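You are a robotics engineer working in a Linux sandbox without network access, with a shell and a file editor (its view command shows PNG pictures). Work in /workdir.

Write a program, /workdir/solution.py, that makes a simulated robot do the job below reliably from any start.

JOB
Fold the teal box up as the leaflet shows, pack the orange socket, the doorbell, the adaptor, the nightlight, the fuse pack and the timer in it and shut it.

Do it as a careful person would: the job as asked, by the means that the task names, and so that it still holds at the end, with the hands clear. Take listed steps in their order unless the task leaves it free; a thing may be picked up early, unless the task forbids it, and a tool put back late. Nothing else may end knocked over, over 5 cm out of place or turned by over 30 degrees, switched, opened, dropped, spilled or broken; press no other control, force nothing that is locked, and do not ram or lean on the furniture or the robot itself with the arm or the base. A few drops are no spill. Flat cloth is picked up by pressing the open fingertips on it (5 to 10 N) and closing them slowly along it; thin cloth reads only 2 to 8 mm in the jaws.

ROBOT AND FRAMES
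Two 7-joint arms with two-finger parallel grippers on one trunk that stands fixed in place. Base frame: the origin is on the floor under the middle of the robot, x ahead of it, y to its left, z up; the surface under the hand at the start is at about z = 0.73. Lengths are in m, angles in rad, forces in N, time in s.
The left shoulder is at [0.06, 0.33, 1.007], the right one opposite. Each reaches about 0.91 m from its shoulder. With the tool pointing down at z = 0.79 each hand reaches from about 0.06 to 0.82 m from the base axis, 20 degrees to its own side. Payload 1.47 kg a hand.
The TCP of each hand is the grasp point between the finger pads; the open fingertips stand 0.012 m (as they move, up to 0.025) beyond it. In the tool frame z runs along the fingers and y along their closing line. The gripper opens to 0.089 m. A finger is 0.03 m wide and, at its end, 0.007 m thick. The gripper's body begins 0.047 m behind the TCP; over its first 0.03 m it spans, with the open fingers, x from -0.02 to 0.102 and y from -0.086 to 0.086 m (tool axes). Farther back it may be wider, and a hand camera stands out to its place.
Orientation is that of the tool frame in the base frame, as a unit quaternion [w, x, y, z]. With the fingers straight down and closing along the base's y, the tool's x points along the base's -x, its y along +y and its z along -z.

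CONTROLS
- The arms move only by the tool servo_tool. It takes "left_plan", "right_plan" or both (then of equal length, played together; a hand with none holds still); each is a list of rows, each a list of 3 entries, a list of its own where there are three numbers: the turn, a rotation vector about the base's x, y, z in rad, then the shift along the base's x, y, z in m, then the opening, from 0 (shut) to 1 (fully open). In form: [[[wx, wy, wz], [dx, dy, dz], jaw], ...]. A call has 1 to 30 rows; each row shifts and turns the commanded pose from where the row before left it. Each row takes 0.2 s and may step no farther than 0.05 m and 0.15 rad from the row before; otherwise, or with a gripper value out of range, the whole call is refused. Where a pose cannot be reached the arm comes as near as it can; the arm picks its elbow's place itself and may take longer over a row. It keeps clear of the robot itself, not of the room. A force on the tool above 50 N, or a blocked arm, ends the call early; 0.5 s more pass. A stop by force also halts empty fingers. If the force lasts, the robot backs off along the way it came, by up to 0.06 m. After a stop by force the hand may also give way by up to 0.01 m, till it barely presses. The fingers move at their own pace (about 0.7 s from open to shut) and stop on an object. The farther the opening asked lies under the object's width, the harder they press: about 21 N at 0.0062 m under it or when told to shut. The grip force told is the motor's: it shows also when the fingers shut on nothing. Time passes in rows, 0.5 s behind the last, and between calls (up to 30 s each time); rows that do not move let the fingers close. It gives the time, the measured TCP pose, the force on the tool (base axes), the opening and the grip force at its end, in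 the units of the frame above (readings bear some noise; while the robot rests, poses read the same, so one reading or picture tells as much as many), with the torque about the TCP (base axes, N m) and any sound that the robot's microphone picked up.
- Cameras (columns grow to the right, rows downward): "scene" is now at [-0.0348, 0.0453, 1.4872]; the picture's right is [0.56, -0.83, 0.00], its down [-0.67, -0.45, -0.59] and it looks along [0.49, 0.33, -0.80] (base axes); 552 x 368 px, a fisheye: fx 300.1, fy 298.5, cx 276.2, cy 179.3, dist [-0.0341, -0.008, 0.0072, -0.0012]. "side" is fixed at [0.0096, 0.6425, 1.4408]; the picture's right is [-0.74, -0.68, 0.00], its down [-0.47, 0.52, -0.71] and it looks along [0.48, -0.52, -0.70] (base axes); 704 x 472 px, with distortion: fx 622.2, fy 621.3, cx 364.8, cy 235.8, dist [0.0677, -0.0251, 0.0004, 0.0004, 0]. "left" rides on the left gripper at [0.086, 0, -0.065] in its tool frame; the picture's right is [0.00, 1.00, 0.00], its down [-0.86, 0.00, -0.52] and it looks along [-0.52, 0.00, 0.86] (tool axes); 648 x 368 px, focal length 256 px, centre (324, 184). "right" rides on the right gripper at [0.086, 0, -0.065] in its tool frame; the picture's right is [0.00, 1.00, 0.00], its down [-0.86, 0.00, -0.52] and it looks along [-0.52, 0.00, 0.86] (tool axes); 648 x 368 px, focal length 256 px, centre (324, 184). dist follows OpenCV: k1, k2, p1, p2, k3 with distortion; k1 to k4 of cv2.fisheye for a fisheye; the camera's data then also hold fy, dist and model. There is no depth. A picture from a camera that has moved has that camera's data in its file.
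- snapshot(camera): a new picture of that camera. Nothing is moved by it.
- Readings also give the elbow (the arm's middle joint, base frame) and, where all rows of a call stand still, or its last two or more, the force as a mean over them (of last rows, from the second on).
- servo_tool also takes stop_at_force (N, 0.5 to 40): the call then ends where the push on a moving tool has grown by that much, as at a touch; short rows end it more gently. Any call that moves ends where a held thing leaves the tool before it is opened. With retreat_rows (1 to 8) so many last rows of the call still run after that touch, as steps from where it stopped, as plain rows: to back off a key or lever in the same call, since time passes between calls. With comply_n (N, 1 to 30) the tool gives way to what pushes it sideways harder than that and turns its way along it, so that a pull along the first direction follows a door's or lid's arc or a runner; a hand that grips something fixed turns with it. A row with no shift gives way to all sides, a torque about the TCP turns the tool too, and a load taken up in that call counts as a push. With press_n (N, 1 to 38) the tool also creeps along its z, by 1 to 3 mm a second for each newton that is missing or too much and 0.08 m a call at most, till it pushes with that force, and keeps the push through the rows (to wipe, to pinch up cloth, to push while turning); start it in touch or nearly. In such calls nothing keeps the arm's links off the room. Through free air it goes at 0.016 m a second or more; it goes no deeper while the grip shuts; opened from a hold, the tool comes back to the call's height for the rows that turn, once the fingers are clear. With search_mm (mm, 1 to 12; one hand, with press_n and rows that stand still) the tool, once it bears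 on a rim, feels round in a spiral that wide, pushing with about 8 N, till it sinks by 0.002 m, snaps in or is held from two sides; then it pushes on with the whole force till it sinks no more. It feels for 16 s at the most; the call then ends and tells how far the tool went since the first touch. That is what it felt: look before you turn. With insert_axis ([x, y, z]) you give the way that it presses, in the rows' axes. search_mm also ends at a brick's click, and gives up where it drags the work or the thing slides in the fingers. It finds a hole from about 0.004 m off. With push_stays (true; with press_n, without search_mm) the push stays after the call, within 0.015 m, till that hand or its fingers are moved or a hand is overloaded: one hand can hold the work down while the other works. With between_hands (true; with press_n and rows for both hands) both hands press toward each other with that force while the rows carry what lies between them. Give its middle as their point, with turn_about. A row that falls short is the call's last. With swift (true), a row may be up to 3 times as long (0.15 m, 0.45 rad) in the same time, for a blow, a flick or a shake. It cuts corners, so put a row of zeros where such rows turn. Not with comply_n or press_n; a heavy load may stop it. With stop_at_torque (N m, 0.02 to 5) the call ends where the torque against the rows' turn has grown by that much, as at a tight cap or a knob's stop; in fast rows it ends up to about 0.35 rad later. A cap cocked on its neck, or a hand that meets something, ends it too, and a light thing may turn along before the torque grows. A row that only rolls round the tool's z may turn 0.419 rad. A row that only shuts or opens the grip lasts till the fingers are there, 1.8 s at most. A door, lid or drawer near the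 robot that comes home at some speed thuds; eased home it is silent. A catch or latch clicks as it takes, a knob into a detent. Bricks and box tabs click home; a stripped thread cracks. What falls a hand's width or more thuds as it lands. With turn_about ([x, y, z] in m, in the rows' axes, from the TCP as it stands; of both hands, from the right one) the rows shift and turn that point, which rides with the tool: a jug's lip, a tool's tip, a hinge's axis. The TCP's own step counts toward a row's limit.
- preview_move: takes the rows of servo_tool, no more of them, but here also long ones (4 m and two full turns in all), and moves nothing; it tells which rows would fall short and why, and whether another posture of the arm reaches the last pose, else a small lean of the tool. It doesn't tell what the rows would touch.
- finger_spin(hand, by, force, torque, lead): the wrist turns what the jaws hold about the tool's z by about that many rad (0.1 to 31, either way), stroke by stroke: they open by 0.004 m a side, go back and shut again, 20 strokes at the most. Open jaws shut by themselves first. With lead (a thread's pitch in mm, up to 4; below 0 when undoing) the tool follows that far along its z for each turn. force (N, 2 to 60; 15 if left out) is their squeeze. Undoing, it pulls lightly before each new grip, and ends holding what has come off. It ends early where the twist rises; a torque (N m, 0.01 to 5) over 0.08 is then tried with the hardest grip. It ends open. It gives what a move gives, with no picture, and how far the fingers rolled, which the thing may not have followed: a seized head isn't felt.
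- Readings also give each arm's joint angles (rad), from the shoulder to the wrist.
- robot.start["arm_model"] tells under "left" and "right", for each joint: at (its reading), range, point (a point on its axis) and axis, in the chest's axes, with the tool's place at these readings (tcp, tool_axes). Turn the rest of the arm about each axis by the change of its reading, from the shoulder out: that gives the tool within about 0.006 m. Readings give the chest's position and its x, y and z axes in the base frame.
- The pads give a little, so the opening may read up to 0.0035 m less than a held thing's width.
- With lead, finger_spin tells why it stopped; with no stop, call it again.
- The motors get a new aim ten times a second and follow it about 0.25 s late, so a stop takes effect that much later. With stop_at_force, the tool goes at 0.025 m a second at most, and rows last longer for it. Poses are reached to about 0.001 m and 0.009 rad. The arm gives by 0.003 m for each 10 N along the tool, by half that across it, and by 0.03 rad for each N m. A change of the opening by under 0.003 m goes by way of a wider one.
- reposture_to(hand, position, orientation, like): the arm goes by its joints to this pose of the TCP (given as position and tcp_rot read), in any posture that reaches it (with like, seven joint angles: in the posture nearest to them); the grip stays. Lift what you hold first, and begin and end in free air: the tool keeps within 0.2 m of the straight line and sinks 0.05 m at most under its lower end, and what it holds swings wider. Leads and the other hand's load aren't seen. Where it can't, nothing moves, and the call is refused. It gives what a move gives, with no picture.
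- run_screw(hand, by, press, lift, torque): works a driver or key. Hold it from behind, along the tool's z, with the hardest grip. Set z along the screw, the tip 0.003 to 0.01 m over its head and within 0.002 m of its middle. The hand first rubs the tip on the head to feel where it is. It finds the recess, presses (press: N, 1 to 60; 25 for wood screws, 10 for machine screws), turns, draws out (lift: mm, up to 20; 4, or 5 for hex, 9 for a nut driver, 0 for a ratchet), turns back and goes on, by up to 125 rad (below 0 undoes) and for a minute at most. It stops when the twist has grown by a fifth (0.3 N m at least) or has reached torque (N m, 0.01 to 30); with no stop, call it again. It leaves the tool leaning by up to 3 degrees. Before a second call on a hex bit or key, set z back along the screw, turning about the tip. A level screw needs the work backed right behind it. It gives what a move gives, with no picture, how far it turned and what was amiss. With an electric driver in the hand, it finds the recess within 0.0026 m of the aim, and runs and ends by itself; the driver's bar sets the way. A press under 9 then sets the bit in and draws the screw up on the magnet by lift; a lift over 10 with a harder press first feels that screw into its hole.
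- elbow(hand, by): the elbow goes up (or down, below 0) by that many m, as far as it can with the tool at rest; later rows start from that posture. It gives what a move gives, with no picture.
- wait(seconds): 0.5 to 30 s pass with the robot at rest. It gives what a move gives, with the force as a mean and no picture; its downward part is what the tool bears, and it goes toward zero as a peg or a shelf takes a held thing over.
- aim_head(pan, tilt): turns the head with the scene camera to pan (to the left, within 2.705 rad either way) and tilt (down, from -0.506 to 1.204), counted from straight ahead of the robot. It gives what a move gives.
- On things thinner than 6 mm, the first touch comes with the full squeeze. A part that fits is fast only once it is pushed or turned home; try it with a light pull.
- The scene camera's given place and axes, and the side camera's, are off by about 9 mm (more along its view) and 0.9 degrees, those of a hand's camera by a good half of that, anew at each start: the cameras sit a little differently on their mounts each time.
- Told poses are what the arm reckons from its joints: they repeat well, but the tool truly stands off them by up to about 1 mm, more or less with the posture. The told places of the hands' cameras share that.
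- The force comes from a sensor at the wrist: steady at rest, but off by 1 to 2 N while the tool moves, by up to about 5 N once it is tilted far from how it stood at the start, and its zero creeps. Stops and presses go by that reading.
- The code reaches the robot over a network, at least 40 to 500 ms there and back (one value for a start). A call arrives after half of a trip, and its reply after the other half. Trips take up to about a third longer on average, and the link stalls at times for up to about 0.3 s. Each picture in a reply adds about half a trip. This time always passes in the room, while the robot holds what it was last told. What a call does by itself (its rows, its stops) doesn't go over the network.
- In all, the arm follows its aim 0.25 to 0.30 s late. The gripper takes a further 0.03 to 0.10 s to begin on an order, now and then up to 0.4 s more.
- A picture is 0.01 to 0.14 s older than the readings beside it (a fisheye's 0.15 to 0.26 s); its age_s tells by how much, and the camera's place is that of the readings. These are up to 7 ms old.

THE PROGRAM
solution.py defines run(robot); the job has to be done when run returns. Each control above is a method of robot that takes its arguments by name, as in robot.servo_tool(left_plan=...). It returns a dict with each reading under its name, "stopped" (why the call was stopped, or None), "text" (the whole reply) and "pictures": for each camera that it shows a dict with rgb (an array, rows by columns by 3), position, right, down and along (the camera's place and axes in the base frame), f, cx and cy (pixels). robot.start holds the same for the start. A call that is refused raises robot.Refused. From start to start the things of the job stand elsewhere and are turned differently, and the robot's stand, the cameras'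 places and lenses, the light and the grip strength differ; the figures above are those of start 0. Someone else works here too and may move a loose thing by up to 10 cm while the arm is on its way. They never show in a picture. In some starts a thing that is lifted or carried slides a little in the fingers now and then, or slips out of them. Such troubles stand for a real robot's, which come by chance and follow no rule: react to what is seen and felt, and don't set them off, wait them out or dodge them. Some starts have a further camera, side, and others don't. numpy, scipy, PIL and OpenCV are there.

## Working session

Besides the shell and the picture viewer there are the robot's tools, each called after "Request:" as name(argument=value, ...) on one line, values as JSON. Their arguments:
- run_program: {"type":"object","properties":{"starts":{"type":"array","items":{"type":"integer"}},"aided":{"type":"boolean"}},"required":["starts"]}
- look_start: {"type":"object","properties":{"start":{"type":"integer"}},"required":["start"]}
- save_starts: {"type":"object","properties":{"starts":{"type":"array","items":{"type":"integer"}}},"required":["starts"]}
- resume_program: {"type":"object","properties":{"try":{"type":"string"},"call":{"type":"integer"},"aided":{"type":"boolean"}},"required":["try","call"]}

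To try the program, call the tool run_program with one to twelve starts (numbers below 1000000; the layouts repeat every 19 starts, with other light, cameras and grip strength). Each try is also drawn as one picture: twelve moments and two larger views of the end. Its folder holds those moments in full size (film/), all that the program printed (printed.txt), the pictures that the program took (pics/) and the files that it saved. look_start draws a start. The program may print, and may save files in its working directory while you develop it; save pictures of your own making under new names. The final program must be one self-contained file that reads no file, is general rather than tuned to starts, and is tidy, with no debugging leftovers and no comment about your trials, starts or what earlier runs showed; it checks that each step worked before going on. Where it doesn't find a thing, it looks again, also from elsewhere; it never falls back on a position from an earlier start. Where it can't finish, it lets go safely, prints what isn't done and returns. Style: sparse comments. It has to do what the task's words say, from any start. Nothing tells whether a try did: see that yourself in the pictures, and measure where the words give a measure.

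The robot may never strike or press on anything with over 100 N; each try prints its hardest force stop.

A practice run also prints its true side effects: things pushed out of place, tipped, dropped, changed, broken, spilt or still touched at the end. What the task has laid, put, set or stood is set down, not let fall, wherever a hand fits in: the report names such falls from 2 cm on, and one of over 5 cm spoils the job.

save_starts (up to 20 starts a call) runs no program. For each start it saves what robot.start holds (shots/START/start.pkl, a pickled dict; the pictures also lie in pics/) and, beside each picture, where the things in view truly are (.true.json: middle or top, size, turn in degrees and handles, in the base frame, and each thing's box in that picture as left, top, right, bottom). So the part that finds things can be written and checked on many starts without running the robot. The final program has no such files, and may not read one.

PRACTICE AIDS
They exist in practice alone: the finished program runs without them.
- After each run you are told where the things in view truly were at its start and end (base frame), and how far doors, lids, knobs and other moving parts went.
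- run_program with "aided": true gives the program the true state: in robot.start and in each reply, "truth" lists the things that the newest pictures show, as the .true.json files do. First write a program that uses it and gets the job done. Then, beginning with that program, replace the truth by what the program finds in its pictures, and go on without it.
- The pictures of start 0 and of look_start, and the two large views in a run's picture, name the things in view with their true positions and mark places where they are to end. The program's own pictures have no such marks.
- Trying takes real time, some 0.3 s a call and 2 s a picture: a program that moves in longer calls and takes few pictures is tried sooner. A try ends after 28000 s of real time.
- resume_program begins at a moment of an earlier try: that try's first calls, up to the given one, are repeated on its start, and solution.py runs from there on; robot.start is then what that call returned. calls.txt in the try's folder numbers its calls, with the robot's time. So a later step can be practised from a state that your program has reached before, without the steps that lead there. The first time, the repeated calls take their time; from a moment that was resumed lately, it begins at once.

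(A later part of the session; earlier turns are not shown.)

Request:
run_program(starts=[130,131,132,133,134,135,136,137,138,139,140,141])

```text
start 130: the program ran to its end; ended at 1059 s after 484 calls; force stops 0; side effects: none; picture: runs/065_start130/film.png
truly, at the start (base frame, m): teal box middle [0.402, 0.021, 0.731], turned -154.0 degrees; orange socket middle [0.325, 0.209, 0.74], turned -152.0 degrees; teal box inside top [0.403, 0.02, 0.733], turned -154.0 degrees; doorbell middle [0.557, 0.164, 0.74], turned -104.0 degrees; adaptor middle [0.645, 0.248, 0.74], turned 165.0 degrees; nightlight middle [0.278, 0.352, 0.74], turned 3.0 degrees; fuse pack middle [0.504, 0.29, 0.74], turned 30.0 degrees; timer middle [0.438, 0.189, 0.743], turned -67.0 degrees; teal box back wall middle [0.445, -0.067, 0.731], turned to -0.0 degrees (shut 90.0, open 0.0); teal box left side middle [0.506, 0.072, 0.731], turned to -0.0 degrees (shut 90.0, open 0.0); teal box left back ear middle [0.549, -0.016, 0.731], turned to 0.0 degrees (shut 90.0, open 0.0); teal box front wall middle [0.359, 0.11, 0.731], turned to -0.0 degrees (shut 90.0, open 0.0); teal box lid middle [0.486, -0.151, 0.731], turned to 0.0 degrees (shut 90.0, open 0.0); teal box left lid wing middle [0.583, -0.108, 0.731], turned to 0.0 degrees (shut 90.0, open 0.0); teal box left front ear middle [0.462, 0.162, 0.731], turned to -0.0 degrees (shut 90.0, open 0.0); teal box right side middle [0.298, -0.03, 0.731], turned to 0.0 degrees (shut 90.0, open 0.0)
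truly, at the end (base frame, m): teal box middle [0.358, 0.0, 0.731], turned -90.0 degrees; orange socket middle [0.408, -0.039, 0.743], turned -90.0 degrees; teal box inside top [0.359, 0.0, 0.733], turned -90.0 degrees; doorbell middle [0.311, -0.006, 0.743], turned -90.0 degrees; adaptor middle [0.35, -0.056, 0.743], turned 180.0 degrees; nightlight middle [0.409, 0.047, 0.743], turned -180.0 degrees; fuse pack middle [0.356, -0.005, 0.743], turned -90.0 degrees; timer middle [0.346, 0.048, 0.743], turned 0.0 degrees; teal box left lid wing middle [0.362, 0.088, 0.762], turned to 87.8 degrees (shut 90.0, open 0.0); teal box right lid wing middle [0.361, -0.088, 0.762], turned to 87.7 degrees (shut 90.0, open 0.0); teal box left side middle [0.358, 0.092, 0.756], turned to 89.4 degrees (shut 90.0, open 0.0); teal box right side middle [0.357, -0.092, 0.756], turned to 89.2 degrees (shut 90.0, open 0.0); teal box left back ear middle [0.429, 0.064, 0.756], turned to 89.4 degrees (shut 90.0, open 0.0); teal box right back ear middle [0.428, -0.065, 0.756], turned to 89.5 degrees (shut 90.0, open 0.0); teal box left front ear middle [0.287, 0.063, 0.756], turned to 89.6 degrees (shut 90.0, open 0.0); teal box right front ear middle [0.286, -0.062, 0.756], turned to 89.6 degrees (shut 90.0, open 0.0)
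truly, parts that move: teal box back wall turns from 90 (shut) to 0 (open) degrees: -0 at the start, -0.4 to 89.8 on the way, 87.4 at the end; teal box left side turns from 90 (shut) to 0 (open) degrees: -0 at the start, -0 to 137 on the way, 89.4 at the end; teal box left back ear turns from 90 (shut) to 0 (open) degrees: 0 at the start, -3.6 to 158.4 on the way, 89.4 at the end; teal box front wall turns from 90 (shut) to 0 (open) degrees: -0 at the start, -0 to 91 on the way, 89.4 at the end; teal box lid turns from 90 (shut) to 0 (open) degrees: 0 at the start, -0.3 to 92.4 on the way, 92.4 at the end; teal box left lid wing turns from 90 (shut) to 0 (open) degrees: 0 at the start, 0 to 107.8 on the way, 87.8 at the end; teal box left front ear turns from 90 (shut) to 0 (open) degrees: -0 at the start, -3.4 to 147.5 on the way, 89.6 at the end; teal box right side turns from 90 (shut) to 0 (open) degrees: 0 at the start, 0 to 134.8 on the way, 89.2 at the end

start 131: the program ran to its end; ended at 1224 s after 492 calls; force stops 0; side effects: none; picture: runs/065_start131/film.png
truly, at the start (base frame, m): teal box middle [0.386, -0.214, 0.731], turned 171.0 degrees; orange socket middle [0.26, -0.008, 0.74], turned 7.0 degrees; teal box inside top [0.386, -0.216, 0.733], turned 171.0 degrees; doorbell middle [0.46, 0.031, 0.74], turned 75.0 degrees; adaptor middle [0.487, 0.135, 0.74], turned 49.0 degrees; nightlight middle [0.575, -0.054, 0.74], turned -81.0 degrees; fuse pack middle [0.525, 0.246, 0.74], turned -121.0 degrees; timer middle [0.327, 0.145, 0.74], turned 136.0 degrees; teal box left side middle [0.501, -0.233, 0.731], turned to 0.0 degrees (shut 90.0, open 0.0); teal box left back ear middle [0.486, -0.329, 0.731], turned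 to 0.0 degrees (shut 90.0, open 0.0); teal box left front ear middle [0.517, -0.134, 0.731], turned to -0.0 degrees (shut 90.0, open 0.0); teal box back wall middle [0.371, -0.312, 0.731], turned to -0.0 degrees (shut 90.0, open 0.0); teal box front wall middle [0.402, -0.117, 0.731], turned to -0.0 degrees (shut 90.0, open 0.0); teal box wall top middle [0.406, -0.089, 0.731], turned to -0.0 degrees (shut 90.0, open 0.0); teal box inner wall middle [0.41, -0.062, 0.731], turned to -0.0 degrees (shut 90.0, open 0.0); teal box left lid wing middle [0.46, -0.424, 0.731], turned to 0.0 degrees (shut 90.0, open 0.0)
truly, at the end (base frame, m): teal box middle [0.374, 0.0, 0.731], turned -91.0 degrees; orange socket middle [0.424, -0.037, 0.743], turned -91.0 degrees; teal box inside top [0.376, 0.0, 0.733], turned -91.0 degrees; doorbell middle [0.33, -0.005, 0.743], turned -91.0 degrees; adaptor middle [0.367, -0.054, 0.743], turned 179.0 degrees; nightlight middle [0.426, 0.05, 0.743], turned 179.0 degrees; fuse pack middle [0.376, -0.003, 0.743], turned 89.0 degrees; timer middle [0.364, 0.051, 0.743], turned -1.0 degrees; teal box left lid wing middle [0.379, 0.088, 0.762], turned to 87.8 degrees (shut 90.0, open 0.0); teal box right lid wing middle [0.377, -0.088, 0.762], turned to 87.7 degrees (shut 90.0, open 0.0); teal box left side middle [0.375, 0.092, 0.756], turned to 89.4 degrees (shut 90.0, open 0.0); teal box right side middle [0.373, -0.092, 0.756], turned to 89.2 degrees (shut 90.0, open 0.0); teal box left back ear middle [0.446, 0.063, 0.756], turned to 89.4 degrees (shut 90.0, open 0.0); teal box right back ear middle [0.444, -0.065, 0.756], turned to 89.5 degrees (shut 90.0, open 0.0); teal box left front ear middle [0.304, 0.064, 0.756], turned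 to 89.6 degrees (shut 90.0, open 0.0); teal box right front ear middle [0.302, -0.061, 0.756], turned to 89.6 degrees (shut 90.0, open 0.0)
truly, parts that move: teal box left side turns from 90 (shut) to 0 (open) degrees: 0 at the start, 0 to 136.1 on the way, 89.4 at the end; teal box left back ear turns from 90 (shut) to 0 (open) degrees: 0 at the start, -2.3 to 159.1 on the way, 89.4 at the end; teal box left front ear turns from 90 (shut) to 0 (open) degrees: -0 at the start, -2.1 to 147.2 on the way, 89.6 at the end; teal box back wall turns from 90 (shut) to 0 (open) degrees: -0 at the start, -0.5 to 90.5 on the way, 87.4 at the end; teal box front wall turns from 90 (shut) to 0 (open) degrees: -0 at the start, -0 to 90.9 on the way, 89.4 at the end; teal box wall top turns from 90 (shut) to 0 (open) degrees: -0 at the start, -0 to 97.6 on the way, 85.2 at the end; teal box inner wall turns from 90 (shut) to 0 (open) degrees: -0 at the start, -0 to 108.3 on the way, 93.9 at the end; teal box left lid wing turns from 90 (shut) to 0 (open) degrees: 0 at the start, 0 to 107.2 on the way, 87.8 at the end

start 132: the program ran to its end; ended at 989 s after 440 calls; force stops 0; side effects: none; picture: runs/065_start132/film.png
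truly, at the start (base frame, m): teal box middle [0.434, -0.07, 0.731], turned 176.0 degrees; orange socket middle [0.421, 0.162, 0.74], turned 11.0 degrees; teal box inside top [0.434, -0.072, 0.733], turned 176.0 degrees; doorbell middle [0.476, 0.299, 0.74], turned -66.0 degrees; adaptor middle [0.375, 0.316, 0.74], turned 89.0 degrees; nightlight middle [0.652, 0.225, 0.74], turned -63.0 degrees; fuse pack middle [0.553, 0.177, 0.74], turned -64.0 degrees; timer middle [0.663, 0.132, 0.74], turned 130.0 degrees; teal box back wall middle [0.427, -0.169, 0.731], turned to -0.0 degrees (shut 90.0, open 0.0); teal box left side middle [0.55, -0.078, 0.731], turned to 0.0 degrees (shut 90.0, open 0.0); teal box front wall middle [0.441, 0.029, 0.731], turned to -0.0 degrees (shut 90.0, open 0.0); teal box left back ear middle [0.543, -0.176, 0.731], turned to 0.0 degrees (shut 90.0, open 0.0); teal box right side middle [0.318, -0.062, 0.731], turned to 0.0 degrees (shut 90.0, open 0.0); teal box wall top middle [0.442, 0.056, 0.731], turned to -0.0 degrees (shut 90.0, open 0.0); teal box left front ear middle [0.556, 0.022, 0.731], turned to -0.0 degrees (shut 90.0, open 0.0); teal box right back ear middle [0.311, -0.16, 0.731], turned to 0.0 degrees (shut 90.0, open 0.0)
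truly, at the end (base frame, m): teal box middle [0.373, -0.002, 0.731], turned -91.0 degrees; orange socket middle [0.424, -0.039, 0.743], turned 89.0 degrees; teal box inside top [0.375, -0.002, 0.733], turned -91.0 degrees; doorbell middle [0.327, -0.006, 0.743], turned -91.0 degrees; adaptor middle [0.368, -0.057, 0.743], turned 179.0 degrees; nightlight middle [0.425, 0.049, 0.743], turned -180.0 degrees; fuse pack middle [0.374, -0.006, 0.743], turned 89.0 degrees; timer middle [0.363, 0.049, 0.743], turned 0.0 degrees; teal box left lid wing middle [0.378, 0.086, 0.762], turned to 87.8 degrees (shut 90.0, open 0.0); teal box right lid wing middle [0.377, -0.089, 0.762], turned to 87.7 degrees (shut 90.0, open 0.0); teal box left side middle [0.374, 0.09, 0.756], turned to 89.5 degrees (shut 90.0, open 0.0); teal box right side middle [0.372, -0.093, 0.756], turned to 89.2 degrees (shut 90.0, open 0.0); teal box left back ear middle [0.445, 0.062, 0.756], turned to 89.4 degrees (shut 90.0, open 0.0); teal box right back ear middle [0.444, -0.067, 0.756], turned to 89.5 degrees (shut 90.0, open 0.0); teal box right front ear middle [0.302, -0.064, 0.756], turned to 89.6 degrees (shut 90.0, open 0.0); teal box left front ear middle [0.303, 0.062, 0.756], turned to 89.6 degrees (shut 90.0, open 0.0)
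truly, parts that move: teal box back wall turns from 90 (shut) to 0 (open) degrees: -0 at the start, -0.4 to 90.5 on the way, 87.4 at the end; teal box left side turns from 90 (shut) to 0 (open) degrees: 0 at the start, 0 to 135.9 on the way, 89.5 at the end; teal box front wall turns from 90 (shut) to 0 (open) degrees: -0 at the start, -0 to 91 on the way, 89.4 at the end; teal box left back ear turns from 90 (shut) to 0 (open) degrees: 0 at the start, -2 to 159.9 on the way, 89.4 at the end; teal box right side turns from 90 (shut) to 0 (open) degrees: 0 at the start, 0 to 136.7 on the way, 89.2 at the end; teal box wall top turns from 90 (shut) to 0 (open) degrees: -0 at the start, -0 to 97.6 on the way, 85.3 at the end; teal box left front ear turns from 90 (shut) to 0 (open) degrees: -0 at the start, -1.9 to 145.5 on the way, 89.6 at the end; teal box right back ear turns from 90 (shut) to 0 (open) degrees: 0 at the start, -3.1 to 160.9 on the way, 89.5 at the end

start 133: the program ran to its end; ended at 991 s after 465 calls; force stops 0; side effects: none; picture: runs/065_start133/film.png
truly, at the start (base frame, m): teal box middle [0.36, 0.038, 0.731], turned 174.0 degrees; orange socket middle [0.271, 0.306, 0.74], turned -83.0 degrees; teal box inside top [0.36, 0.037, 0.733], turned 174.0 degrees; doorbell middle [0.373, 0.266, 0.74], turned 12.0 degrees; adaptor middle [0.495, 0.377, 0.74], turned -111.0 degrees; nightlight middle [0.389, 0.363, 0.74], turned 30.0 degrees; fuse pack middle [0.615, 0.217, 0.74], turned 171.0 degrees; timer middle [0.523, 0.249, 0.74], turned 76.0 degrees; box leaflet middle [0.658, -0.076, 0.863], turned -92.0 degrees; teal box left side middle [0.475, 0.025, 0.731], turned to 0.0 degrees (shut 90.0, open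 0.0); teal box left back ear middle [0.464, -0.072, 0.731], turned to 0.0 degrees (shut 90.0, open 0.0); teal box left front ear middle [0.486, 0.125, 0.731], turned to -0.0 degrees (shut 90.0, open 0.0); teal box back wall middle [0.349, -0.06, 0.731], turned to -0.0 degrees (shut 90.0, open 0.0); teal box left lid wing middle [0.443, -0.168, 0.731], turned to 0.0 degrees (shut 90.0, open 0.0); teal box front wall middle [0.371, 0.136, 0.731], turned to -0.0 degrees (shut 90.0, open 0.0); teal box wall top middle [0.374, 0.164, 0.731], turned to -0.0 degrees (shut 90.0, open 0.0)
truly, at the end (base frame, m): teal box middle [0.321, -0.002, 0.731], turned -90.0 degrees; orange socket middle [0.372, -0.038, 0.743], turned 89.0 degrees; teal box inside top [0.323, -0.002, 0.733], turned -90.0 degrees; doorbell middle [0.28, -0.008, 0.743], turned -90.0 degrees; adaptor middle [0.314, -0.055, 0.743], turned -180.0 degrees; nightlight middle [0.372, 0.045, 0.743], turned 180.0 degrees; fuse pack middle [0.324, -0.006, 0.743], turned -91.0 degrees; timer middle [0.311, 0.05, 0.743], turned -1.0 degrees; teal box left lid wing middle [0.325, 0.086, 0.762], turned to 87.7 degrees (shut 90.0, open 0.0); teal box right lid wing middle [0.324, -0.09, 0.762], turned to 87.7 degrees (shut 90.0, open 0.0); teal box left side middle [0.321, 0.09, 0.756], turned to 89.3 degrees (shut 90.0, open 0.0); teal box right side middle [0.32, -0.094, 0.756], turned to 89.2 degrees (shut 90.0, open 0.0); teal box right back ear middle [0.391, -0.067, 0.756], turned to 89.5 degrees (shut 90.0, open 0.0); teal box left back ear middle [0.392, 0.062, 0.756], turned to 89.4 degrees (shut 90.0, open 0.0); teal box left front ear middle [0.25, 0.061, 0.756], turned to 89.6 degrees (shut 90.0, open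 0.0); teal box right front ear middle [0.249, -0.064, 0.756], turned to 89.6 degrees (shut 90.0, open 0.0)
truly, parts that move: teal box left side turns from 90 (shut) to 0 (open) degrees: 0 at the start, 0 to 136.2 on the way, 89.3 at the end; teal box left back ear turns from 90 (shut) to 0 (open) degrees: 0 at the start, -2.5 to 160.6 on the way, 89.4 at the end; teal box left front ear turns from 90 (shut) to 0 (open) degrees: -0 at the start, -2.3 to 146.8 on the way, 89.6 at the end; teal box back wall turns from 90 (shut) to 0 (open) degrees: -0 at the start, -0.5 to 90.5 on the way, 87.4 at the end; teal box left lid wing turns from 90 (shut) to 0 (open) degrees: 0 at the start, 0 to 108 on the way, 87.7 at the end; teal box front wall turns from 90 (shut) to 0 (open) degrees: -0 at the start, -0 to 90.9 on the way, 89.4 at the end; teal box wall top turns from 90 (shut) to 0 (open) degrees: -0 at the start, -0 to 97.5 on the way, 84.2 at the end; teal box lid turns from 90 (shut) to 0 (open) degrees: 0 at the start, -0.3 to 92.5 on the way, 92.5 at the end

start 134: the program ran to its end; ended at 1105 s after 422 calls; force stops 0; side effects: none; picture: runs/065_start134/film.png
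truly, at the start (base frame, m): teal box middle [0.466, -0.062, 0.731], turned -180.0 degrees; orange socket middle [0.256, 0.146, 0.74], turned 95.0 degrees; teal box inside top [0.466, -0.063, 0.733], turned -180.0 degrees; doorbell middle [0.585, 0.171, 0.74], turned -174.0 degrees; adaptor middle [0.315, 0.355, 0.74], turned 157.0 degrees; nightlight middle [0.612, 0.281, 0.74], turned -26.0 degrees; fuse pack middle [0.395, 0.261, 0.74], turned -86.0 degrees; timer middle [0.385, 0.185, 0.74], turned -177.0 degrees; teal box front wall middle [0.466, 0.037, 0.731], turned to -0.0 degrees (shut 90.0, open 0.0); teal box wall top middle [0.466, 0.065, 0.731], turned to -0.0 degrees (shut 90.0, open 0.0); teal box inner wall middle [0.466, 0.092, 0.731], turned to -0.0 degrees (shut 90.0, open 0.0); teal box right side middle [0.35, -0.062, 0.731], turned to 0.0 degrees (shut 90.0, open 0.0); teal box left side middle [0.582, -0.061, 0.731], turned to 0.0 degrees (shut 90.0, open 0.0); teal box right front ear middle [0.35, 0.038, 0.731], turned to -0.0 degrees (shut 90.0, open 0.0); teal box left front ear middle [0.582, 0.039, 0.731], turned to -0.0 degrees (shut 90.0, open 0.0); teal box back wall middle [0.467, -0.16, 0.731], turned to -0.0 degrees (shut 90.0, open 0.0)
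truly, at the end (base frame, m): teal box middle [0.376, 0.001, 0.731], turned -90.0 degrees; orange socket middle [0.426, -0.034, 0.743], turned 89.0 degrees; teal box inside top [0.377, 0.001, 0.733], turned -90.0 degrees; doorbell middle [0.332, -0.003, 0.743], turned -90.0 degrees; adaptor middle [0.372, -0.054, 0.743], turned 179.0 degrees; nightlight middle [0.427, 0.051, 0.743], turned -180.0 degrees; fuse pack middle [0.377, -0.001, 0.743], turned 90.0 degrees; timer middle [0.365, 0.051, 0.743], turned 0.0 degrees; teal box left lid wing middle [0.379, 0.089, 0.762], turned to 87.8 degrees (shut 90.0, open 0.0); teal box right lid wing middle [0.38, -0.087, 0.762], turned to 87.7 degrees (shut 90.0, open 0.0); teal box left side middle [0.375, 0.093, 0.756], turned to 89.6 degrees (shut 90.0, open 0.0); teal box right side middle [0.376, -0.091, 0.756], turned to 89.2 degrees (shut 90.0, open 0.0); teal box left back ear middle [0.446, 0.065, 0.756], turned to 89.9 degrees (shut 90.0, open 0.0); teal box right back ear middle [0.446, -0.063, 0.756], turned to 89.9 degrees (shut 90.0, open 0.0); teal box left front ear middle [0.304, 0.063, 0.756], turned to 89.6 degrees (shut 90.0, open 0.0); teal box right front ear middle [0.305, -0.062, 0.756], turned to 89.6 degrees (shut 90.0, open 0.0)
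truly, parts that move: teal box front wall turns from 90 (shut) to 0 (open) degrees: -0 at the start, -0 to 91.2 on the way, 89.4 at the end; teal box wall top turns from 90 (shut) to 0 (open) degrees: -0 at the start, -0 to 97.8 on the way, 84.8 at the end; teal box inner wall turns from 90 (shut) to 0 (open) degrees: -0 at the start, -0 to 109.2 on the way, 94.3 at the end; teal box right side turns from 90 (shut) to 0 (open) degrees: 0 at the start, 0 to 138.1 on the way, 89.2 at the end; teal box left side turns from 90 (shut) to 0 (open) degrees: 0 at the start, 0 to 134.2 on the way, 89.6 at the end; teal box right front ear turns from 90 (shut) to 0 (open) degrees: -0 at the start, -5 to 144.5 on the way, 89.6 at the end; teal box left front ear turns from 90 (shut) to 0 (open) degrees: -0 at the start, -0.1 to 145.9 on the way, 89.6 at the end; teal box back wall turns from 90 (shut) to 0 (open) degrees: -0 at the start, -0.3 to 88.7 on the way, 87.5 at the end

start 135: the program ran to its end; ended at 1032 s after 475 calls; force stops 0; side effects: none; picture: runs/065_start135/film.png
truly, at the start (base frame, m): teal box middle [0.483, -0.193, 0.731], turned 179.0 degrees; orange socket middle [0.496, 0.066, 0.74], turned -170.0 degrees; teal box inside top [0.483, -0.195, 0.733], turned 179.0 degrees; doorbell middle [0.564, 0.179, 0.74], turned 115.0 degrees; adaptor middle [0.726, 0.12, 0.74], turned 20.0 degrees; nightlight middle [0.711, -0.037, 0.74], turned -155.0 degrees; fuse pack middle [0.386, 0.167, 0.74], turned 161.0 degrees; timer middle [0.611, 0.03, 0.74], turned -99.0 degrees; teal box right side middle [0.367, -0.191, 0.731], turned to 0.0 degrees (shut 90.0, open 0.0); teal box right back ear middle [0.365, -0.289,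 0.731], turned to 0.0 degrees (shut 90.0, open 0.0); teal box back wall middle [0.481, -0.292, 0.731], turned to -0.0 degrees (shut 90.0, open 0.0); teal box right front ear middle [0.368, -0.091, 0.731], turned to -0.0 degrees (shut 90.0, open 0.0); teal box front wall middle [0.484, -0.094, 0.731], turned to -0.0 degrees (shut 90.0, open 0.0); teal box wall top middle [0.485, -0.066, 0.731], turned to -0.0 degrees (shut 90.0, open 0.0); teal box inner wall middle [0.485, -0.039, 0.731], turned to -0.0 degrees (shut 90.0, open 0.0); teal box left side middle [0.599, -0.195, 0.731], turned to 0.0 degrees (shut 90.0, open 0.0)
truly, at the end (base frame, m): teal box middle [0.417, 0.002, 0.731], turned -90.0 degrees; orange socket middle [0.467, -0.033, 0.743], turned 90.0 degrees; teal box inside top [0.419, 0.002, 0.733], turned -90.0 degrees; doorbell middle [0.373, -0.004, 0.743], turned -90.0 degrees; adaptor middle [0.41, -0.053, 0.743], turned 180.0 degrees; nightlight middle [0.468, 0.051, 0.743], turned 180.0 degrees; fuse pack middle [0.416, -0.001, 0.743], turned -90.0 degrees; timer middle [0.406, 0.051, 0.743], turned -1.0 degrees; teal box right lid wing middle [0.421, -0.086, 0.762], turned to 87.7 degrees (shut 90.0, open 0.0); teal box left lid wing middle [0.421, 0.089, 0.762], turned to 87.8 degrees (shut 90.0, open 0.0); teal box right side middle [0.417, -0.09, 0.756], turned to 89.2 degrees (shut 90.0, open 0.0); teal box left side middle [0.417, 0.093, 0.756], turned to 89.5 degrees (shut 90.0, open 0.0); teal box right back ear middle [0.488, -0.063, 0.756], turned to 89.5 degrees (shut 90.0, open 0.0); teal box left back ear middle [0.488, 0.066, 0.756], turned to 89.4 degrees (shut 90.0, open 0.0); teal box right front ear middle [0.346, -0.061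, 0.756], turned to 89.6 degrees (shut 90.0, open 0.0); teal box left front ear middle [0.346, 0.064, 0.756], turned to 89.6 degrees (shut 90.0, open 0.0)
truly, parts that move: teal box right side turns from 90 (shut) to 0 (open) degrees: 0 at the start, 0 to 136.5 on the way, 89.2 at the end; teal box right back ear turns from 90 (shut) to 0 (open) degrees: 0 at the start, -2.8 to 161.7 on the way, 89.5 at the end; teal box back wall turns from 90 (shut) to 0 (open) degrees: -0 at the start, -0.3 to 90.5 on the way, 87.4 at the end; teal box right front ear turns from 90 (shut) to 0 (open) degrees: -0 at the start, -2.7 to 144.7 on the way, 89.6 at the end; teal box front wall turns from 90 (shut) to 0 (open) degrees: -0 at the start, -0 to 90.7 on the way, 89.4 at the end; teal box wall top turns from 90 (shut) to 0 (open) degrees: -0 at the start, -0 to 97.6 on the way, 84 at the end; teal box inner wall turns from 90 (shut) to 0 (open) degrees: -0 at the start, -0 to 108.6 on the way, 95.1 at the end; teal box left side turns from 90 (shut) to 0 (open) degrees: 0 at the start, 0 to 135.5 on the way, 89.5 at the end

start 136: the program ran to its end; ended at 1003 s after 465 calls; force stops 0; side effects: none; picture: runs/065_start136/film.png
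truly, at the start (base frame, m): teal box middle [0.452, -0.196, 0.731], turned -163.0 degrees; orange socket middle [0.392, 0.067, 0.74], turned 91.0 degrees; teal box inside top [0.452, -0.198, 0.733], turned -163.0 degrees; doorbell middle [0.519, 0.03, 0.74], turned 76.0 degrees; adaptor middle [0.522, 0.115, 0.74], turned -139.0 degrees; nightlight middle [0.309, 0.106, 0.74], turned 179.0 degrees; fuse pack middle [0.646, 0.147, 0.74], turned 70.0 degrees; timer middle [0.631, -0.033, 0.74], turned -97.0 degrees; teal box right side middle [0.341, -0.23, 0.731], turned to 0.0 degrees (shut 90.0, open 0.0); teal box left front ear middle [0.533, -0.066, 0.731], turned to -0.0 degrees (shut 90.0, open 0.0); teal box back wall middle [0.481, -0.29, 0.731], turned to -0.0 degrees (shut 90.0, open 0.0); teal box right back ear middle [0.37, -0.324, 0.731], turned to 0.0 degrees (shut 90.0, open 0.0); teal box inner wall middle [0.406, -0.049, 0.731], turned to -0.0 degrees (shut 90.0, open 0.0); teal box front wall middle [0.423, -0.102, 0.731], turned to -0.0 degrees (shut 90.0, open 0.0); teal box right front ear middle [0.312, -0.135, 0.731], turned to -0.0 degrees (shut 90.0, open 0.0); teal box wall top middle [0.415, -0.075, 0.731], turned to -0.0 degrees (shut 90.0, open 0.0)
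truly, at the end (base frame, m): teal box middle [0.374, 0.003, 0.731], turned -90.0 degrees; orange socket middle [0.425, -0.033, 0.743], turned 89.0 degrees; teal box inside top [0.376, 0.003, 0.733], turned -90.0 degrees; doorbell middle [0.328, 0.001, 0.743], turned -90.0 degrees; adaptor middle [0.367, -0.051, 0.743], turned 180.0 degrees; nightlight middle [0.426, 0.055, 0.743], turned -180.0 degrees; fuse pack middle [0.373, 0.001, 0.743], turned -91.0 degrees; timer middle [0.364, 0.054, 0.743], turned 0.0 degrees; teal box right lid wing middle [0.378, -0.085, 0.761], turned to 87.7 degrees (shut 90.0, open 0.0); teal box left lid wing middle [0.379, 0.091, 0.761], turned to 87.8 degrees (shut 90.0, open 0.0); teal box right side middle [0.374, -0.089, 0.756], turned to 89.3 degrees (shut 90.0, open 0.0); teal box left side middle [0.375, 0.094, 0.756], turned to 89.6 degrees (shut 90.0, open 0.0); teal box right back ear middle [0.445, -0.062, 0.756], turned to 89.5 degrees (shut 90.0, open 0.0); teal box left back ear middle [0.446, 0.067, 0.756], turned to 89.4 degrees (shut 90.0, open 0.0); teal box right front ear middle [0.303, -0.059, 0.756], turned to 89.6 degrees (shut 90.0, open 0.0); teal box left front ear middle [0.304, 0.066, 0.756], turned to 89.6 degrees (shut 90.0, open 0.0)
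truly, parts that move: teal box right side turns from 90 (shut) to 0 (open) degrees: 0 at the start, 0 to 137.4 on the way, 89.3 at the end; teal box left front ear turns from 90 (shut) to 0 (open) degrees: -0 at the start, -1.7 to 146.6 on the way, 89.6 at the end; teal box back wall turns from 90 (shut) to 0 (open) degrees: -0 at the start, -0.3 to 90.5 on the way, 87.4 at the end; teal box right back ear turns from 90 (shut) to 0 (open) degrees: 0 at the start, -4.2 to 162 on the way, 89.5 at the end; teal box inner wall turns from 90 (shut) to 0 (open) degrees: -0 at the start, -0 to 109.2 on the way, 95.8 at the end; teal box front wall turns from 90 (shut) to 0 (open) degrees: -0 at the start, -0 to 91 on the way, 89.4 at the end; teal box right front ear turns from 90 (shut) to 0 (open) degrees: -0 at the start, -4.1 to 145.2 on the way, 89.6 at the end; teal box wall top turns from 90 (shut) to 0 (open) degrees: -0 at the start, -0 to 97.9 on the way, 83.3 at the end

start 137: the program ran to its end; ended at 1049 s after 500 calls; force stops 0; side effects: none; picture: runs/065_start137/film.png
truly, at the start (base frame, m): teal box middle [0.539, -0.127, 0.731], turned 147.0 degrees; orange socket middle [0.551, 0.262, 0.74], turned -50.0 degrees; teal box inside top [0.538, -0.129, 0.733], turned 147.0 degrees; doorbell middle [0.409, 0.042, 0.74], turned -148.0 degrees; adaptor middle [0.755, 0.212, 0.74], turned 138.0 degrees; nightlight middle [0.673, 0.072, 0.74], turned 28.0 degrees; fuse pack middle [0.562, 0.125, 0.74], turned -159.0 degrees; timer middle [0.472, 0.143, 0.74], turned 2.0 degrees; teal box right side middle [0.442, -0.063, 0.731], turned to 0.0 degrees (shut 90.0, open 0.0); teal box right back ear middle [0.388, -0.145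, 0.731], turned to 0.0 degrees (shut 90.0, open 0.0); teal box back wall middle [0.484, -0.21, 0.731], turned to -0.0 degrees (shut 90.0, open 0.0); teal box right front ear middle [0.497, 0.02, 0.731], turned to -0.0 degrees (shut 90.0, open 0.0); teal box front wall middle [0.593, -0.045, 0.731], turned to -0.0 degrees (shut 90.0, open 0.0); teal box right lid wing middle [0.343, -0.232, 0.731], turned to 0.0 degrees (shut 90.0, open 0.0); teal box wall top middle [0.608, -0.021, 0.731], turned to -0.0 degrees (shut 90.0, open 0.0); teal box lid middle [0.433, -0.288, 0.731], turned to -0.0 degrees (shut 90.0, open 0.0)
truly, at the end (base frame, m): teal box middle [0.419, 0.0, 0.731], turned -90.0 degrees; orange socket middle [0.47, -0.036, 0.743], turned 90.0 degrees; teal box inside top [0.421, 0.0, 0.733], turned -90.0 degrees; doorbell middle [0.373, -0.006, 0.743], turned -90.0 degrees; adaptor middle [0.414, -0.055, 0.743], turned 180.0 degrees; nightlight middle [0.47, 0.048, 0.743], turned 180.0 degrees; fuse pack middle [0.422, -0.004, 0.743], turned -91.0 degrees; timer middle [0.409, 0.052, 0.743], turned -1.0 degrees; teal box left lid wing middle [0.423, 0.087, 0.762], turned to 87.8 degrees (shut 90.0, open 0.0); teal box right lid wing middle [0.422, -0.088, 0.762], turned to 87.7 degrees (shut 90.0, open 0.0); teal box left side middle [0.42, 0.091, 0.756], turned to 89.6 degrees (shut 90.0, open 0.0); teal box right side middle [0.419, -0.092, 0.756], turned to 89.2 degrees (shut 90.0, open 0.0); teal box right back ear middle [0.489, -0.065, 0.756], turned to 90.1 degrees (shut 90.0, open 0.0); teal box left back ear middle [0.49, 0.063, 0.756], turned to 90.0 degrees (shut 90.0, open 0.0); teal box left front ear middle [0.348, 0.062, 0.756],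 turned to 89.6 degrees (shut 90.0, open 0.0); teal box right front ear middle [0.348, -0.063, 0.756], turned to 89.6 degrees (shut 90.0, open 0.0)
truly, parts that move: teal box right side turns from 90 (shut) to 0 (open) degrees: 0 at the start, 0 to 138.1 on the way, 89.2 at the end; teal box right back ear turns from 90 (shut) to 0 (open) degrees: 0 at the start, -5.2 to 162.5 on the way, 90.1 at the end; teal box back wall turns from 90 (shut) to 0 (open) degrees: -0 at the start, -0.2 to 90.5 on the way, 88.2 at the end; teal box right front ear turns from 90 (shut) to 0 (open) degrees: -0 at the start, -5 to 146.3 on the way, 89.6 at the end; teal box front wall turns from 90 (shut) to 0 (open) degrees: -0 at the start, -0 to 91.1 on the way, 89.4 at the end; teal box right lid wing turns from 90 (shut) to 0 (open) degrees: 0 at the start, -0.6 to 107.7 on the way, 87.7 at the end; teal box wall top turns from 90 (shut) to 0 (open) degrees: -0 at the start, -0 to 97.6 on the way, 84.6 at the end; teal box lid turns from 90 (shut) to 0 (open) degrees: -0 at the start, -0.3 to 91.6 on the way, 91.6 at the end

start 138: the program ran to its end; ended at 1193 s after 473 calls; force stops 0; side effects: none; picture: runs/065_start138/film.png
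truly, at the start (base frame, m): teal box middle [0.459, -0.228, 0.731], turned -148.0 degrees; orange socket middle [0.62, 0.209, 0.74], turned 11.0 degrees; teal box inside top [0.46, -0.229, 0.733], turned -148.0 degrees; doorbell middle [0.399, 0.097, 0.74], turned -127.0 degrees; adaptor middle [0.619, 0.091, 0.74], turned 102.0 degrees; nightlight middle [0.35, -0.037, 0.74], turned -87.0 degrees; fuse pack middle [0.483, 0.017, 0.74], turned -74.0 degrees; timer middle [0.612, 0.003, 0.74], turned 32.0 degrees; teal box front wall middle [0.406, -0.144, 0.731], turned to -0.0 degrees (shut 90.0, open 0.0); teal box wall top middle [0.391, -0.121, 0.731], turned to -0.0 degrees (shut 90.0, open 0.0); teal box right side middle [0.36, -0.29, 0.731], turned to 0.0 degrees (shut 90.0, open 0.0); teal box back wall middle [0.511, -0.311, 0.731], turned to -0.0 degrees (shut 90.0, open 0.0); teal box left side middle [0.557, -0.166, 0.731], turned to 0.0 degrees (shut 90.0, open 0.0); teal box inner wall middle [0.377, -0.097, 0.731], turned to -0.0 degrees (shut 90.0, open 0.0); teal box right front ear middle [0.307, -0.205, 0.731], turned to -0.0 degrees (shut 90.0, open 0.0); teal box left front ear middle [0.504, -0.081, 0.731], turned to -0.0 degrees (shut 90.0, open 0.0)
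truly, at the end (base frame, m): teal box middle [0.374, -0.001, 0.731], turned -92.0 degrees; orange socket middle [0.423, -0.039, 0.743], turned 88.0 degrees; teal box inside top [0.376, -0.001, 0.733], turned -92.0 degrees; doorbell middle [0.328, -0.005, 0.743], turned -92.0 degrees; adaptor middle [0.367, -0.056, 0.743], turned 179.0 degrees; nightlight middle [0.427, 0.047, 0.743], turned 179.0 degrees; fuse pack middle [0.374, -0.005, 0.743], turned 89.0 degrees; timer middle [0.365, 0.05, 0.743], turned -2.0 degrees; teal box left lid wing middle [0.381, 0.087, 0.762], turned to 87.7 degrees (shut 90.0, open 0.0); teal box right lid wing middle [0.376, -0.089, 0.762], turned to 87.7 degrees (shut 90.0, open 0.0); teal box left side middle [0.377, 0.091, 0.756], turned to 89.2 degrees (shut 90.0, open 0.0); teal box right side middle [0.372, -0.093, 0.756], turned to 89.2 degrees (shut 90.0, open 0.0); teal box left back ear middle [0.447, 0.061, 0.756], turned to 89.4 degrees (shut 90.0, open 0.0); teal box left front ear middle [0.305, 0.063, 0.756], turned to 89.6 degrees (shut 90.0, open 0.0); teal box right back ear middle [0.443, -0.067, 0.756], turned to 89.5 degrees (shut 90.0, open 0.0); teal box right front ear middle [0.302, -0.062, 0.756], turned to 89.6 degrees (shut 90.0, open 0.0)
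truly, parts that move: teal box front wall turns from 90 (shut) to 0 (open) degrees: -0 at the start, -0 to 91.1 on the way, 89.4 at the end; teal box wall top turns from 90 (shut) to 0 (open) degrees: -0 at the start, -0.1 to 97.5 on the way, 85.5 at the end; teal box right side turns from 90 (shut) to 0 (open) degrees: 0 at the start, 0 to 138 on the way, 89.2 at the end; teal box back wall turns from 90 (shut) to 0 (open) degrees: -0 at the start, -0.4 to 88.9 on the way, 87.4 at the end; teal box left side turns from 90 (shut) to 0 (open) degrees: 0 at the start, 0 to 135.1 on the way, 89.2 at the end; teal box inner wall turns from 90 (shut) to 0 (open) degrees: -0 at the start, -0 to 109.2 on the way, 93.7 at the end; teal box right front ear turns from 90 (shut) to 0 (open) degrees: -0 at the start, -5 to 145.5 on the way, 89.6 at the end; teal box left front ear turns from 90 (shut) to 0 (open) degrees: -0 at the start, -1 to 147.2 on the way, 89.6 at the end

start 139: the program ran to its end; ended at 1207 s after 477 calls; force stops 0; side effects: none; picture: runs/065_start139/film.png
truly, at the start (base frame, m): teal box middle [0.382, -0.167, 0.731], turned 179.0 degrees; orange socket middle [0.26, 0.193, 0.74], turned -70.0 degrees; teal box inside top [0.382, -0.169, 0.733], turned 179.0 degrees; doorbell middle [0.545, 0.189, 0.74], turned 46.0 degrees; adaptor middle [0.508, 0.034, 0.74], turned 57.0 degrees; nightlight middle [0.356, 0.257, 0.74], turned 153.0 degrees; fuse pack middle [0.456, 0.155, 0.74], turned -68.0 degrees; timer middle [0.368, 0.155, 0.74], turned 133.0 degrees; teal box left front ear middle [0.501, -0.07, 0.731], turned to -0.0 degrees (shut 90.0, open 0.0); teal box front wall middle [0.385, -0.068, 0.731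], turned to -0.0 degrees (shut 90.0, open 0.0); teal box left side middle [0.498, -0.17, 0.731], turned to 0.0 degrees (shut 90.0, open 0.0); teal box wall top middle [0.386, -0.041, 0.731], turned to -0.0 degrees (shut 90.0, open 0.0); teal box inner wall middle [0.386, -0.013, 0.731], turned to -0.0 degrees (shut 90.0, open 0.0); box leaflet middle [0.714, -0.131, 0.863], turned -105.0 degrees; teal box left back ear middle [0.496, -0.268, 0.731], turned to 0.0 degrees (shut 90.0, open 0.0); teal box back wall middle [0.38, -0.266, 0.731], turned to -0.0 degrees (shut 90.0, open 0.0)
truly, at the end (base frame, m): teal box middle [0.366, 0.0, 0.731], turned -91.0 degrees; orange socket middle [0.415, -0.038, 0.743], turned 88.0 degrees; teal box inside top [0.367, 0.0, 0.733], turned -91.0 degrees; doorbell middle [0.322, -0.003, 0.743], turned -91.0 degrees; adaptor middle [0.358, -0.054, 0.743], turned 178.0 degrees; nightlight middle [0.418, 0.048, 0.743], turned 179.0 degrees; fuse pack middle [0.364, -0.004, 0.743], turned -91.0 degrees; timer middle [0.356, 0.052, 0.743], turned -2.0 degrees; teal box left lid wing middle [0.372, 0.088, 0.762], turned to 87.8 degrees (shut 90.0, open 0.0); teal box right lid wing middle [0.368, -0.088, 0.762], turned to 87.7 degrees (shut 90.0, open 0.0); teal box left side middle [0.368, 0.092, 0.756], turned to 89.4 degrees (shut 90.0, open 0.0); teal box right side middle [0.364, -0.092, 0.756], turned to 89.2 degrees (shut 90.0, open 0.0); teal box left back ear middle [0.438, 0.063, 0.756], turned to 89.4 degrees (shut 90.0, open 0.0); teal box right back ear middle [0.435, -0.066, 0.756], turned to 89.5 degrees (shut 90.0, open 0.0); teal box right front ear middle [0.294, -0.061, 0.756], turned to 89.6 degrees (shut 90.0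, open 0.0); teal box left front ear middle [0.296, 0.064, 0.756], turned to 89.6 degrees (shut 90.0, open 0.0)
truly, parts that move: teal box left front ear turns from 90 (shut) to 0 (open) degrees: -0 at the start, -0.7 to 147.4 on the way, 89.6 at the end; teal box front wall turns from 90 (shut) to 0 (open) degrees: -0 at the start, -0 to 91.1 on the way, 89.4 at the end; teal box left side turns from 90 (shut) to 0 (open) degrees: 0 at the start, 0 to 134.9 on the way, 89.4 at the end; teal box wall top turns from 90 (shut) to 0 (open) degrees: -0 at the start, -0 to 98 on the way, 84.5 at the end; teal box inner wall turns from 90 (shut) to 0 (open) degrees: -0 at the start, -0 to 109.2 on the way, 94.6 at the end; teal box left back ear turns from 90 (shut) to 0 (open) degrees: 0 at the start, -0.8 to 159.7 on the way, 89.4 at the end; teal box back wall turns from 90 (shut) to 0 (open) degrees: -0 at the start, -0.2 to 90.4 on the way, 87.4 at the end; teal box right side turns from 90 (shut) to 0 (open) degrees: 0 at the start, 0 to 137.4 on the way, 89.2 at the end

start 140: the program ran to its end; ended at 541 s after 258 calls; force stops 0; side effects: none; picture: runs/065_start140/film.png
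truly, at the start (base frame, m): teal box middle [0.486, -0.064, 0.731], turned -167.0 degrees; orange socket middle [0.312, 0.352, 0.74], turned -70.0 degrees; teal box inside top [0.486, -0.066, 0.733], turned -167.0 degrees; doorbell middle [0.642, 0.293, 0.74], turned -94.0 degrees; adaptor middle [0.452, 0.156, 0.74], turned 91.0 degrees; nightlight middle [0.577, 0.422, 0.74], turned -6.0 degrees; fuse pack middle [0.498, 0.322, 0.74], turned -10.0 degrees; timer middle [0.527, 0.201, 0.74], turned -22.0 degrees; teal box front wall middle [0.463, 0.032, 0.731], turned to -0.0 degrees (shut 90.0, open 0.0); teal box right side middle [0.372, -0.091, 0.731], turned to 0.0 degrees (shut 90.0, open 0.0); teal box back wall middle [0.508, -0.16, 0.731], turned to -0.0 degrees (shut 90.0, open 0.0); teal box wall top middle [0.457, 0.059, 0.731], turned to -0.0 degrees (shut 90.0, open 0.0); teal box right front ear middle [0.35, 0.007, 0.731], turned to -0.0 degrees (shut 90.0, open 0.0); teal box left side middle [0.599, -0.038, 0.731], turned to 0.0 degrees (shut 90.0, open 0.0); teal box right back ear middle [0.395, -0.186, 0.731], turned to 0.0 degrees (shut 90.0, open 0.0); teal box inner wall middle [0.45, 0.086, 0.731], turned to -0.0 degrees (shut 90.0, open 0.0)
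truly, at the end (base frame, m): teal box middle [0.44, 0.061, 0.732], turned -178.0 degrees; orange socket middle [0.312, 0.352, 0.74], turned -70.0 degrees; teal box inside top [0.44, 0.059, 0.733], turned -178.0 degrees; doorbell middle [0.642, 0.293, 0.74], turned -94.0 degrees; adaptor middle [0.572, 0.267, 0.74], turned 45.0 degrees; nightlight middle [0.577, 0.422, 0.74], turned -6.0 degrees; fuse pack middle [0.498, 0.322, 0.74], turned -10.0 degrees; timer middle [0.402, 0.29, 0.74], turned -80.0 degrees; teal box inner wall middle [0.436, 0.159, 0.748], turned to 94.2 degrees (shut 90.0, open 0.0); teal box right front ear middle [0.359, 0.13, 0.767], turned to 85.0 degrees (shut 90.0, open 0.0); teal box left front ear middle [0.502, 0.134, 0.759], turned to 90.0 degrees (shut 90.0, open 0.0); teal box wall top middle [0.435, 0.183, 0.746], turned to 75.6 degrees (shut 90.0, open 0.0); teal box front wall middle [0.436, 0.159, 0.737], turned to 12.3 degrees (shut 90.0, open 0.0); teal box left back ear middle [0.51, -0.013, 0.759], turned to 78.6 degrees (shut 90.0, open 0.0); teal box right back ear middle [0.364, -0.011, 0.766], turned to 95.7 degrees (shut 90.0, open 0.0); teal box back wall middle [0.444, -0.038, 0.732], turned to -0.0 degrees (shut 90.0, open 0.0)
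truly, parts that move: teal box front wall turns from 90 (shut) to 0 (open) degrees: -0 at the start, -0 to 90.6 on the way, 12.3 at the end; teal box right side turns from 90 (shut) to 0 (open) degrees: 0 at the start, 0 to 138 on the way, 61.7 at the end; teal box back wall turns from 90 (shut) to 0 (open) degrees: -0 at the start, -0.3 to 0.7 on the way, -0 at the end; teal box wall top turns from 90 (shut) to 0 (open) degrees: -0 at the start, -0 to 97.4 on the way, 75.6 at the end; teal box right front ear turns from 90 (shut) to 0 (open) degrees: -0 at the start, -5 to 146.7 on the way, 85 at the end; teal box left side turns from 90 (shut) to 0 (open) degrees: 0 at the start, 0 to 135.5 on the way, 83.8 at the end; teal box right back ear turns from 90 (shut) to 0 (open) degrees: 0 at the start, -5.1 to 161.3 on the way, 95.7 at the end; teal box inner wall turns from 90 (shut) to 0 (open) degrees: -0 at the start, -0 to 109.6 on the way, 94.2 at the end
Trouble while trying to fold and lock the front wall: the inner wall does not close against the front wall
Trouble while trying to fold and lock the front wall: the inner wall does not close against the front wall
Trouble while trying to fold and lock the front wall: the inner wall does not close against the front wall

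start 141: the program ran to its end; ended at 202 s after 130 calls; force stops 0; side effects: none; picture: runs/065_start141/film.png
truly, at the start (base frame, m): teal box middle [0.486, -0.101, 0.731], turned -175.0 degrees; orange socket middle [0.351, 0.178, 0.74], turned -78.0 degrees; teal box inside top [0.486, -0.102, 0.733], turned -175.0 degrees; doorbell middle [0.589, 0.111, 0.74], turned -89.0 degrees; adaptor middle [0.427, 0.145, 0.74], turned 151.0 degrees; nightlight middle [0.709, 0.194, 0.74], turned -143.0 degrees; fuse pack middle [0.474, 0.288, 0.74], turned -175.0 degrees; timer middle [0.54, 0.338, 0.74], turned 21.0 degrees; teal box front wall middle [0.478, -0.002, 0.731], turned to -0.0 degrees (shut 90.0, open 0.0); teal box wall top middle [0.475, 0.026, 0.731], turned to -0.0 degrees (shut 90.0, open 0.0); teal box inner wall middle [0.473, 0.053, 0.731], turned to -0.0 degrees (shut 90.0, open 0.0); teal box right front ear middle [0.362, -0.011, 0.731], turned to -0.0 degrees (shut 90.0, open 0.0); teal box right side middle [0.371, -0.111, 0.731], turned to 0.0 degrees (shut 90.0, open 0.0); teal box left front ear middle [0.593, 0.009, 0.731], turned to -0.0 degrees (shut 90.0, open 0.0); teal box left side middle [0.602, -0.091, 0.731], turned to 0.0 degrees (shut 90.0, open 0.0); teal box back wall middle [0.495, -0.199, 0.731], turned to -0.0 degrees (shut 90.0, open 0.0)
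truly, at the end (base frame, m): teal box middle [0.486, -0.101, 0.731], turned -175.0 degrees; orange socket middle [0.354, 0.276, 0.74], turned 0.0 degrees; teal box inside top [0.486, -0.102, 0.733], turned -175.0 degrees; doorbell middle [0.687, 0.076, 0.74], turned -77.0 degrees; adaptor middle [0.422, 0.357, 0.74], turned 135.0 degrees; nightlight middle [0.706, 0.274, 0.74], turned -90.0 degrees; fuse pack middle [0.474, 0.288, 0.74], turned -175.0 degrees; timer middle [0.54, 0.338, 0.74], turned 21.0 degrees; teal box lid middle [0.503, -0.292, 0.731], turned to 0.0 degrees (shut 90.0, open 0.0); teal box right lid wing middle [0.398, -0.304, 0.731], turned to 0.0 degrees (shut 90.0, open 0.0); teal box back wall middle [0.495, -0.199, 0.731], turned to -0.0 degrees (shut 90.0, open 0.0); teal box right back ear middle [0.379, -0.209, 0.731], turned to 0.0 degrees (shut 90.0, open 0.0); teal box inner wall middle [0.473, 0.053, 0.731], turned to -0.0 degrees (shut 90.0, open 0.0); teal box lid flap middle [0.51, -0.381, 0.731], turned to 0.0 degrees (shut 90.0, open 0.0); teal box left front ear middle [0.593, 0.009, 0.731], turned to -0.0 degrees (shut 90.0, open 0.0); teal box wall top middle [0.475, 0.026, 0.731], turned to -0.0 degrees (shut 90.0, open 0.0)
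truly, parts that move: teal box front wall turns from 90 (shut) to 0 (open) degrees: -0 at the start, -0 to -0 on the way, -0 at the end; teal box wall top turns from 90 (shut) to 0 (open) degrees: -0 at the start, -0 to -0 on the way, -0 at the end; teal box inner wall turns from 90 (shut) to 0 (open) degrees: -0 at the start, -0 to -0 on the way, -0 at the end; teal box right front ear turns from 90 (shut) to 0 (open) degrees: -0 at the start, -0 to -0 on the way, -0 at the end; teal box right side turns from 90 (shut) to 0 (open) degrees: 0 at the start, 0 to 0 on the way, 0 at the end; teal box left front ear turns from 90 (shut) to 0 (open) degrees: -0 at the start, -0 to -0 on the way, -0 at the end; teal box left side turns from 90 (shut) to 0 (open) degrees: 0 at the start, 0 to 0 on the way, 0 at the end; teal box back wall turns from 90 (shut) to 0 (open) degrees: -0 at the start, -0 to -0 on the way, -0 at the end
```

```bash
cd /workdir; W=200 dev/lg 065_start141 'spot|==|PRINT|toppled|Error|line|NOT' | tail -50; cat runs/065_start141/printed.txt | head
```

```text
## runs/065_start141
== 0 look over the table call 0 t 0
   spot nightlight True [712.3 185.5] 127
   spot orange socket True [350.5 176.9] 103
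   spot doorbell True [587.7 109.6] 91
   spot fuse pack True [473.1 287.2] 95
   spot adaptor True [423.  137.1] 61
   spot timer True [535.5 345.6] -69
== 1 clear a space call 17 t 32
   spot nightlight True [714.5 186.3] 128
   spot nightlight True [714. 187.] 127
   spot nightlight True [714.3 186.5] 128
   spot nightlight True [713.8 186.8] 127
   spot nightlight True [714.5 186.2] 127
   spot nightlight True [713.9 186.8] 127
   spot nightlight True [714.4 273.8] 180
   spot adaptor True [423.6 136.9] 61
   spot orange socket True [351.1 176.8] 102
   spot adaptor True [423.7 136.8] 61
   spot orange socket True [351.3 176.7] 102
   spot orange socket True fallen v57 0s up MOVED 33 [352.6 189.2] 114
   spot orange socket True fallen v59 0s up [352.1 189.4] 114
   spot orange socket True fallen v62 0s up [352.1 189.6] 114
   spot orange socket True fallen v65 0s up [352.7 189. ] 114
   spot orange socket True fallen v67 0s up [352.7 188.8] 114
   spot orange socket True fallen v78 0s up [354.  274.9] 0
   spot orange socket True fallen v81 0s up [354.2 274.8] 0
   spot orange socket True fallen v83 0s up [353.5 274.6] 0
   spot adaptor True [423.2 137. ] 61
   spot adaptor True [423.2 136.6] 61
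   spot adaptor True [416.  350.6] 46
   spot doorbell True [588.6 109. ] 91
   spot doorbell True MOVED 74 [662.3 104.7] 91
   spot doorbell True [662.1 107.2] 91
   spot doorbell True [662.5 106.5] 91
   spot doorbell True MOVED 38 [685.6  75.9] 103
   NOT DONE
   NOT DONE
   NOT DONE
   NOT DONE
== FAILED Failed('four attempts to clear a space have failed')
```

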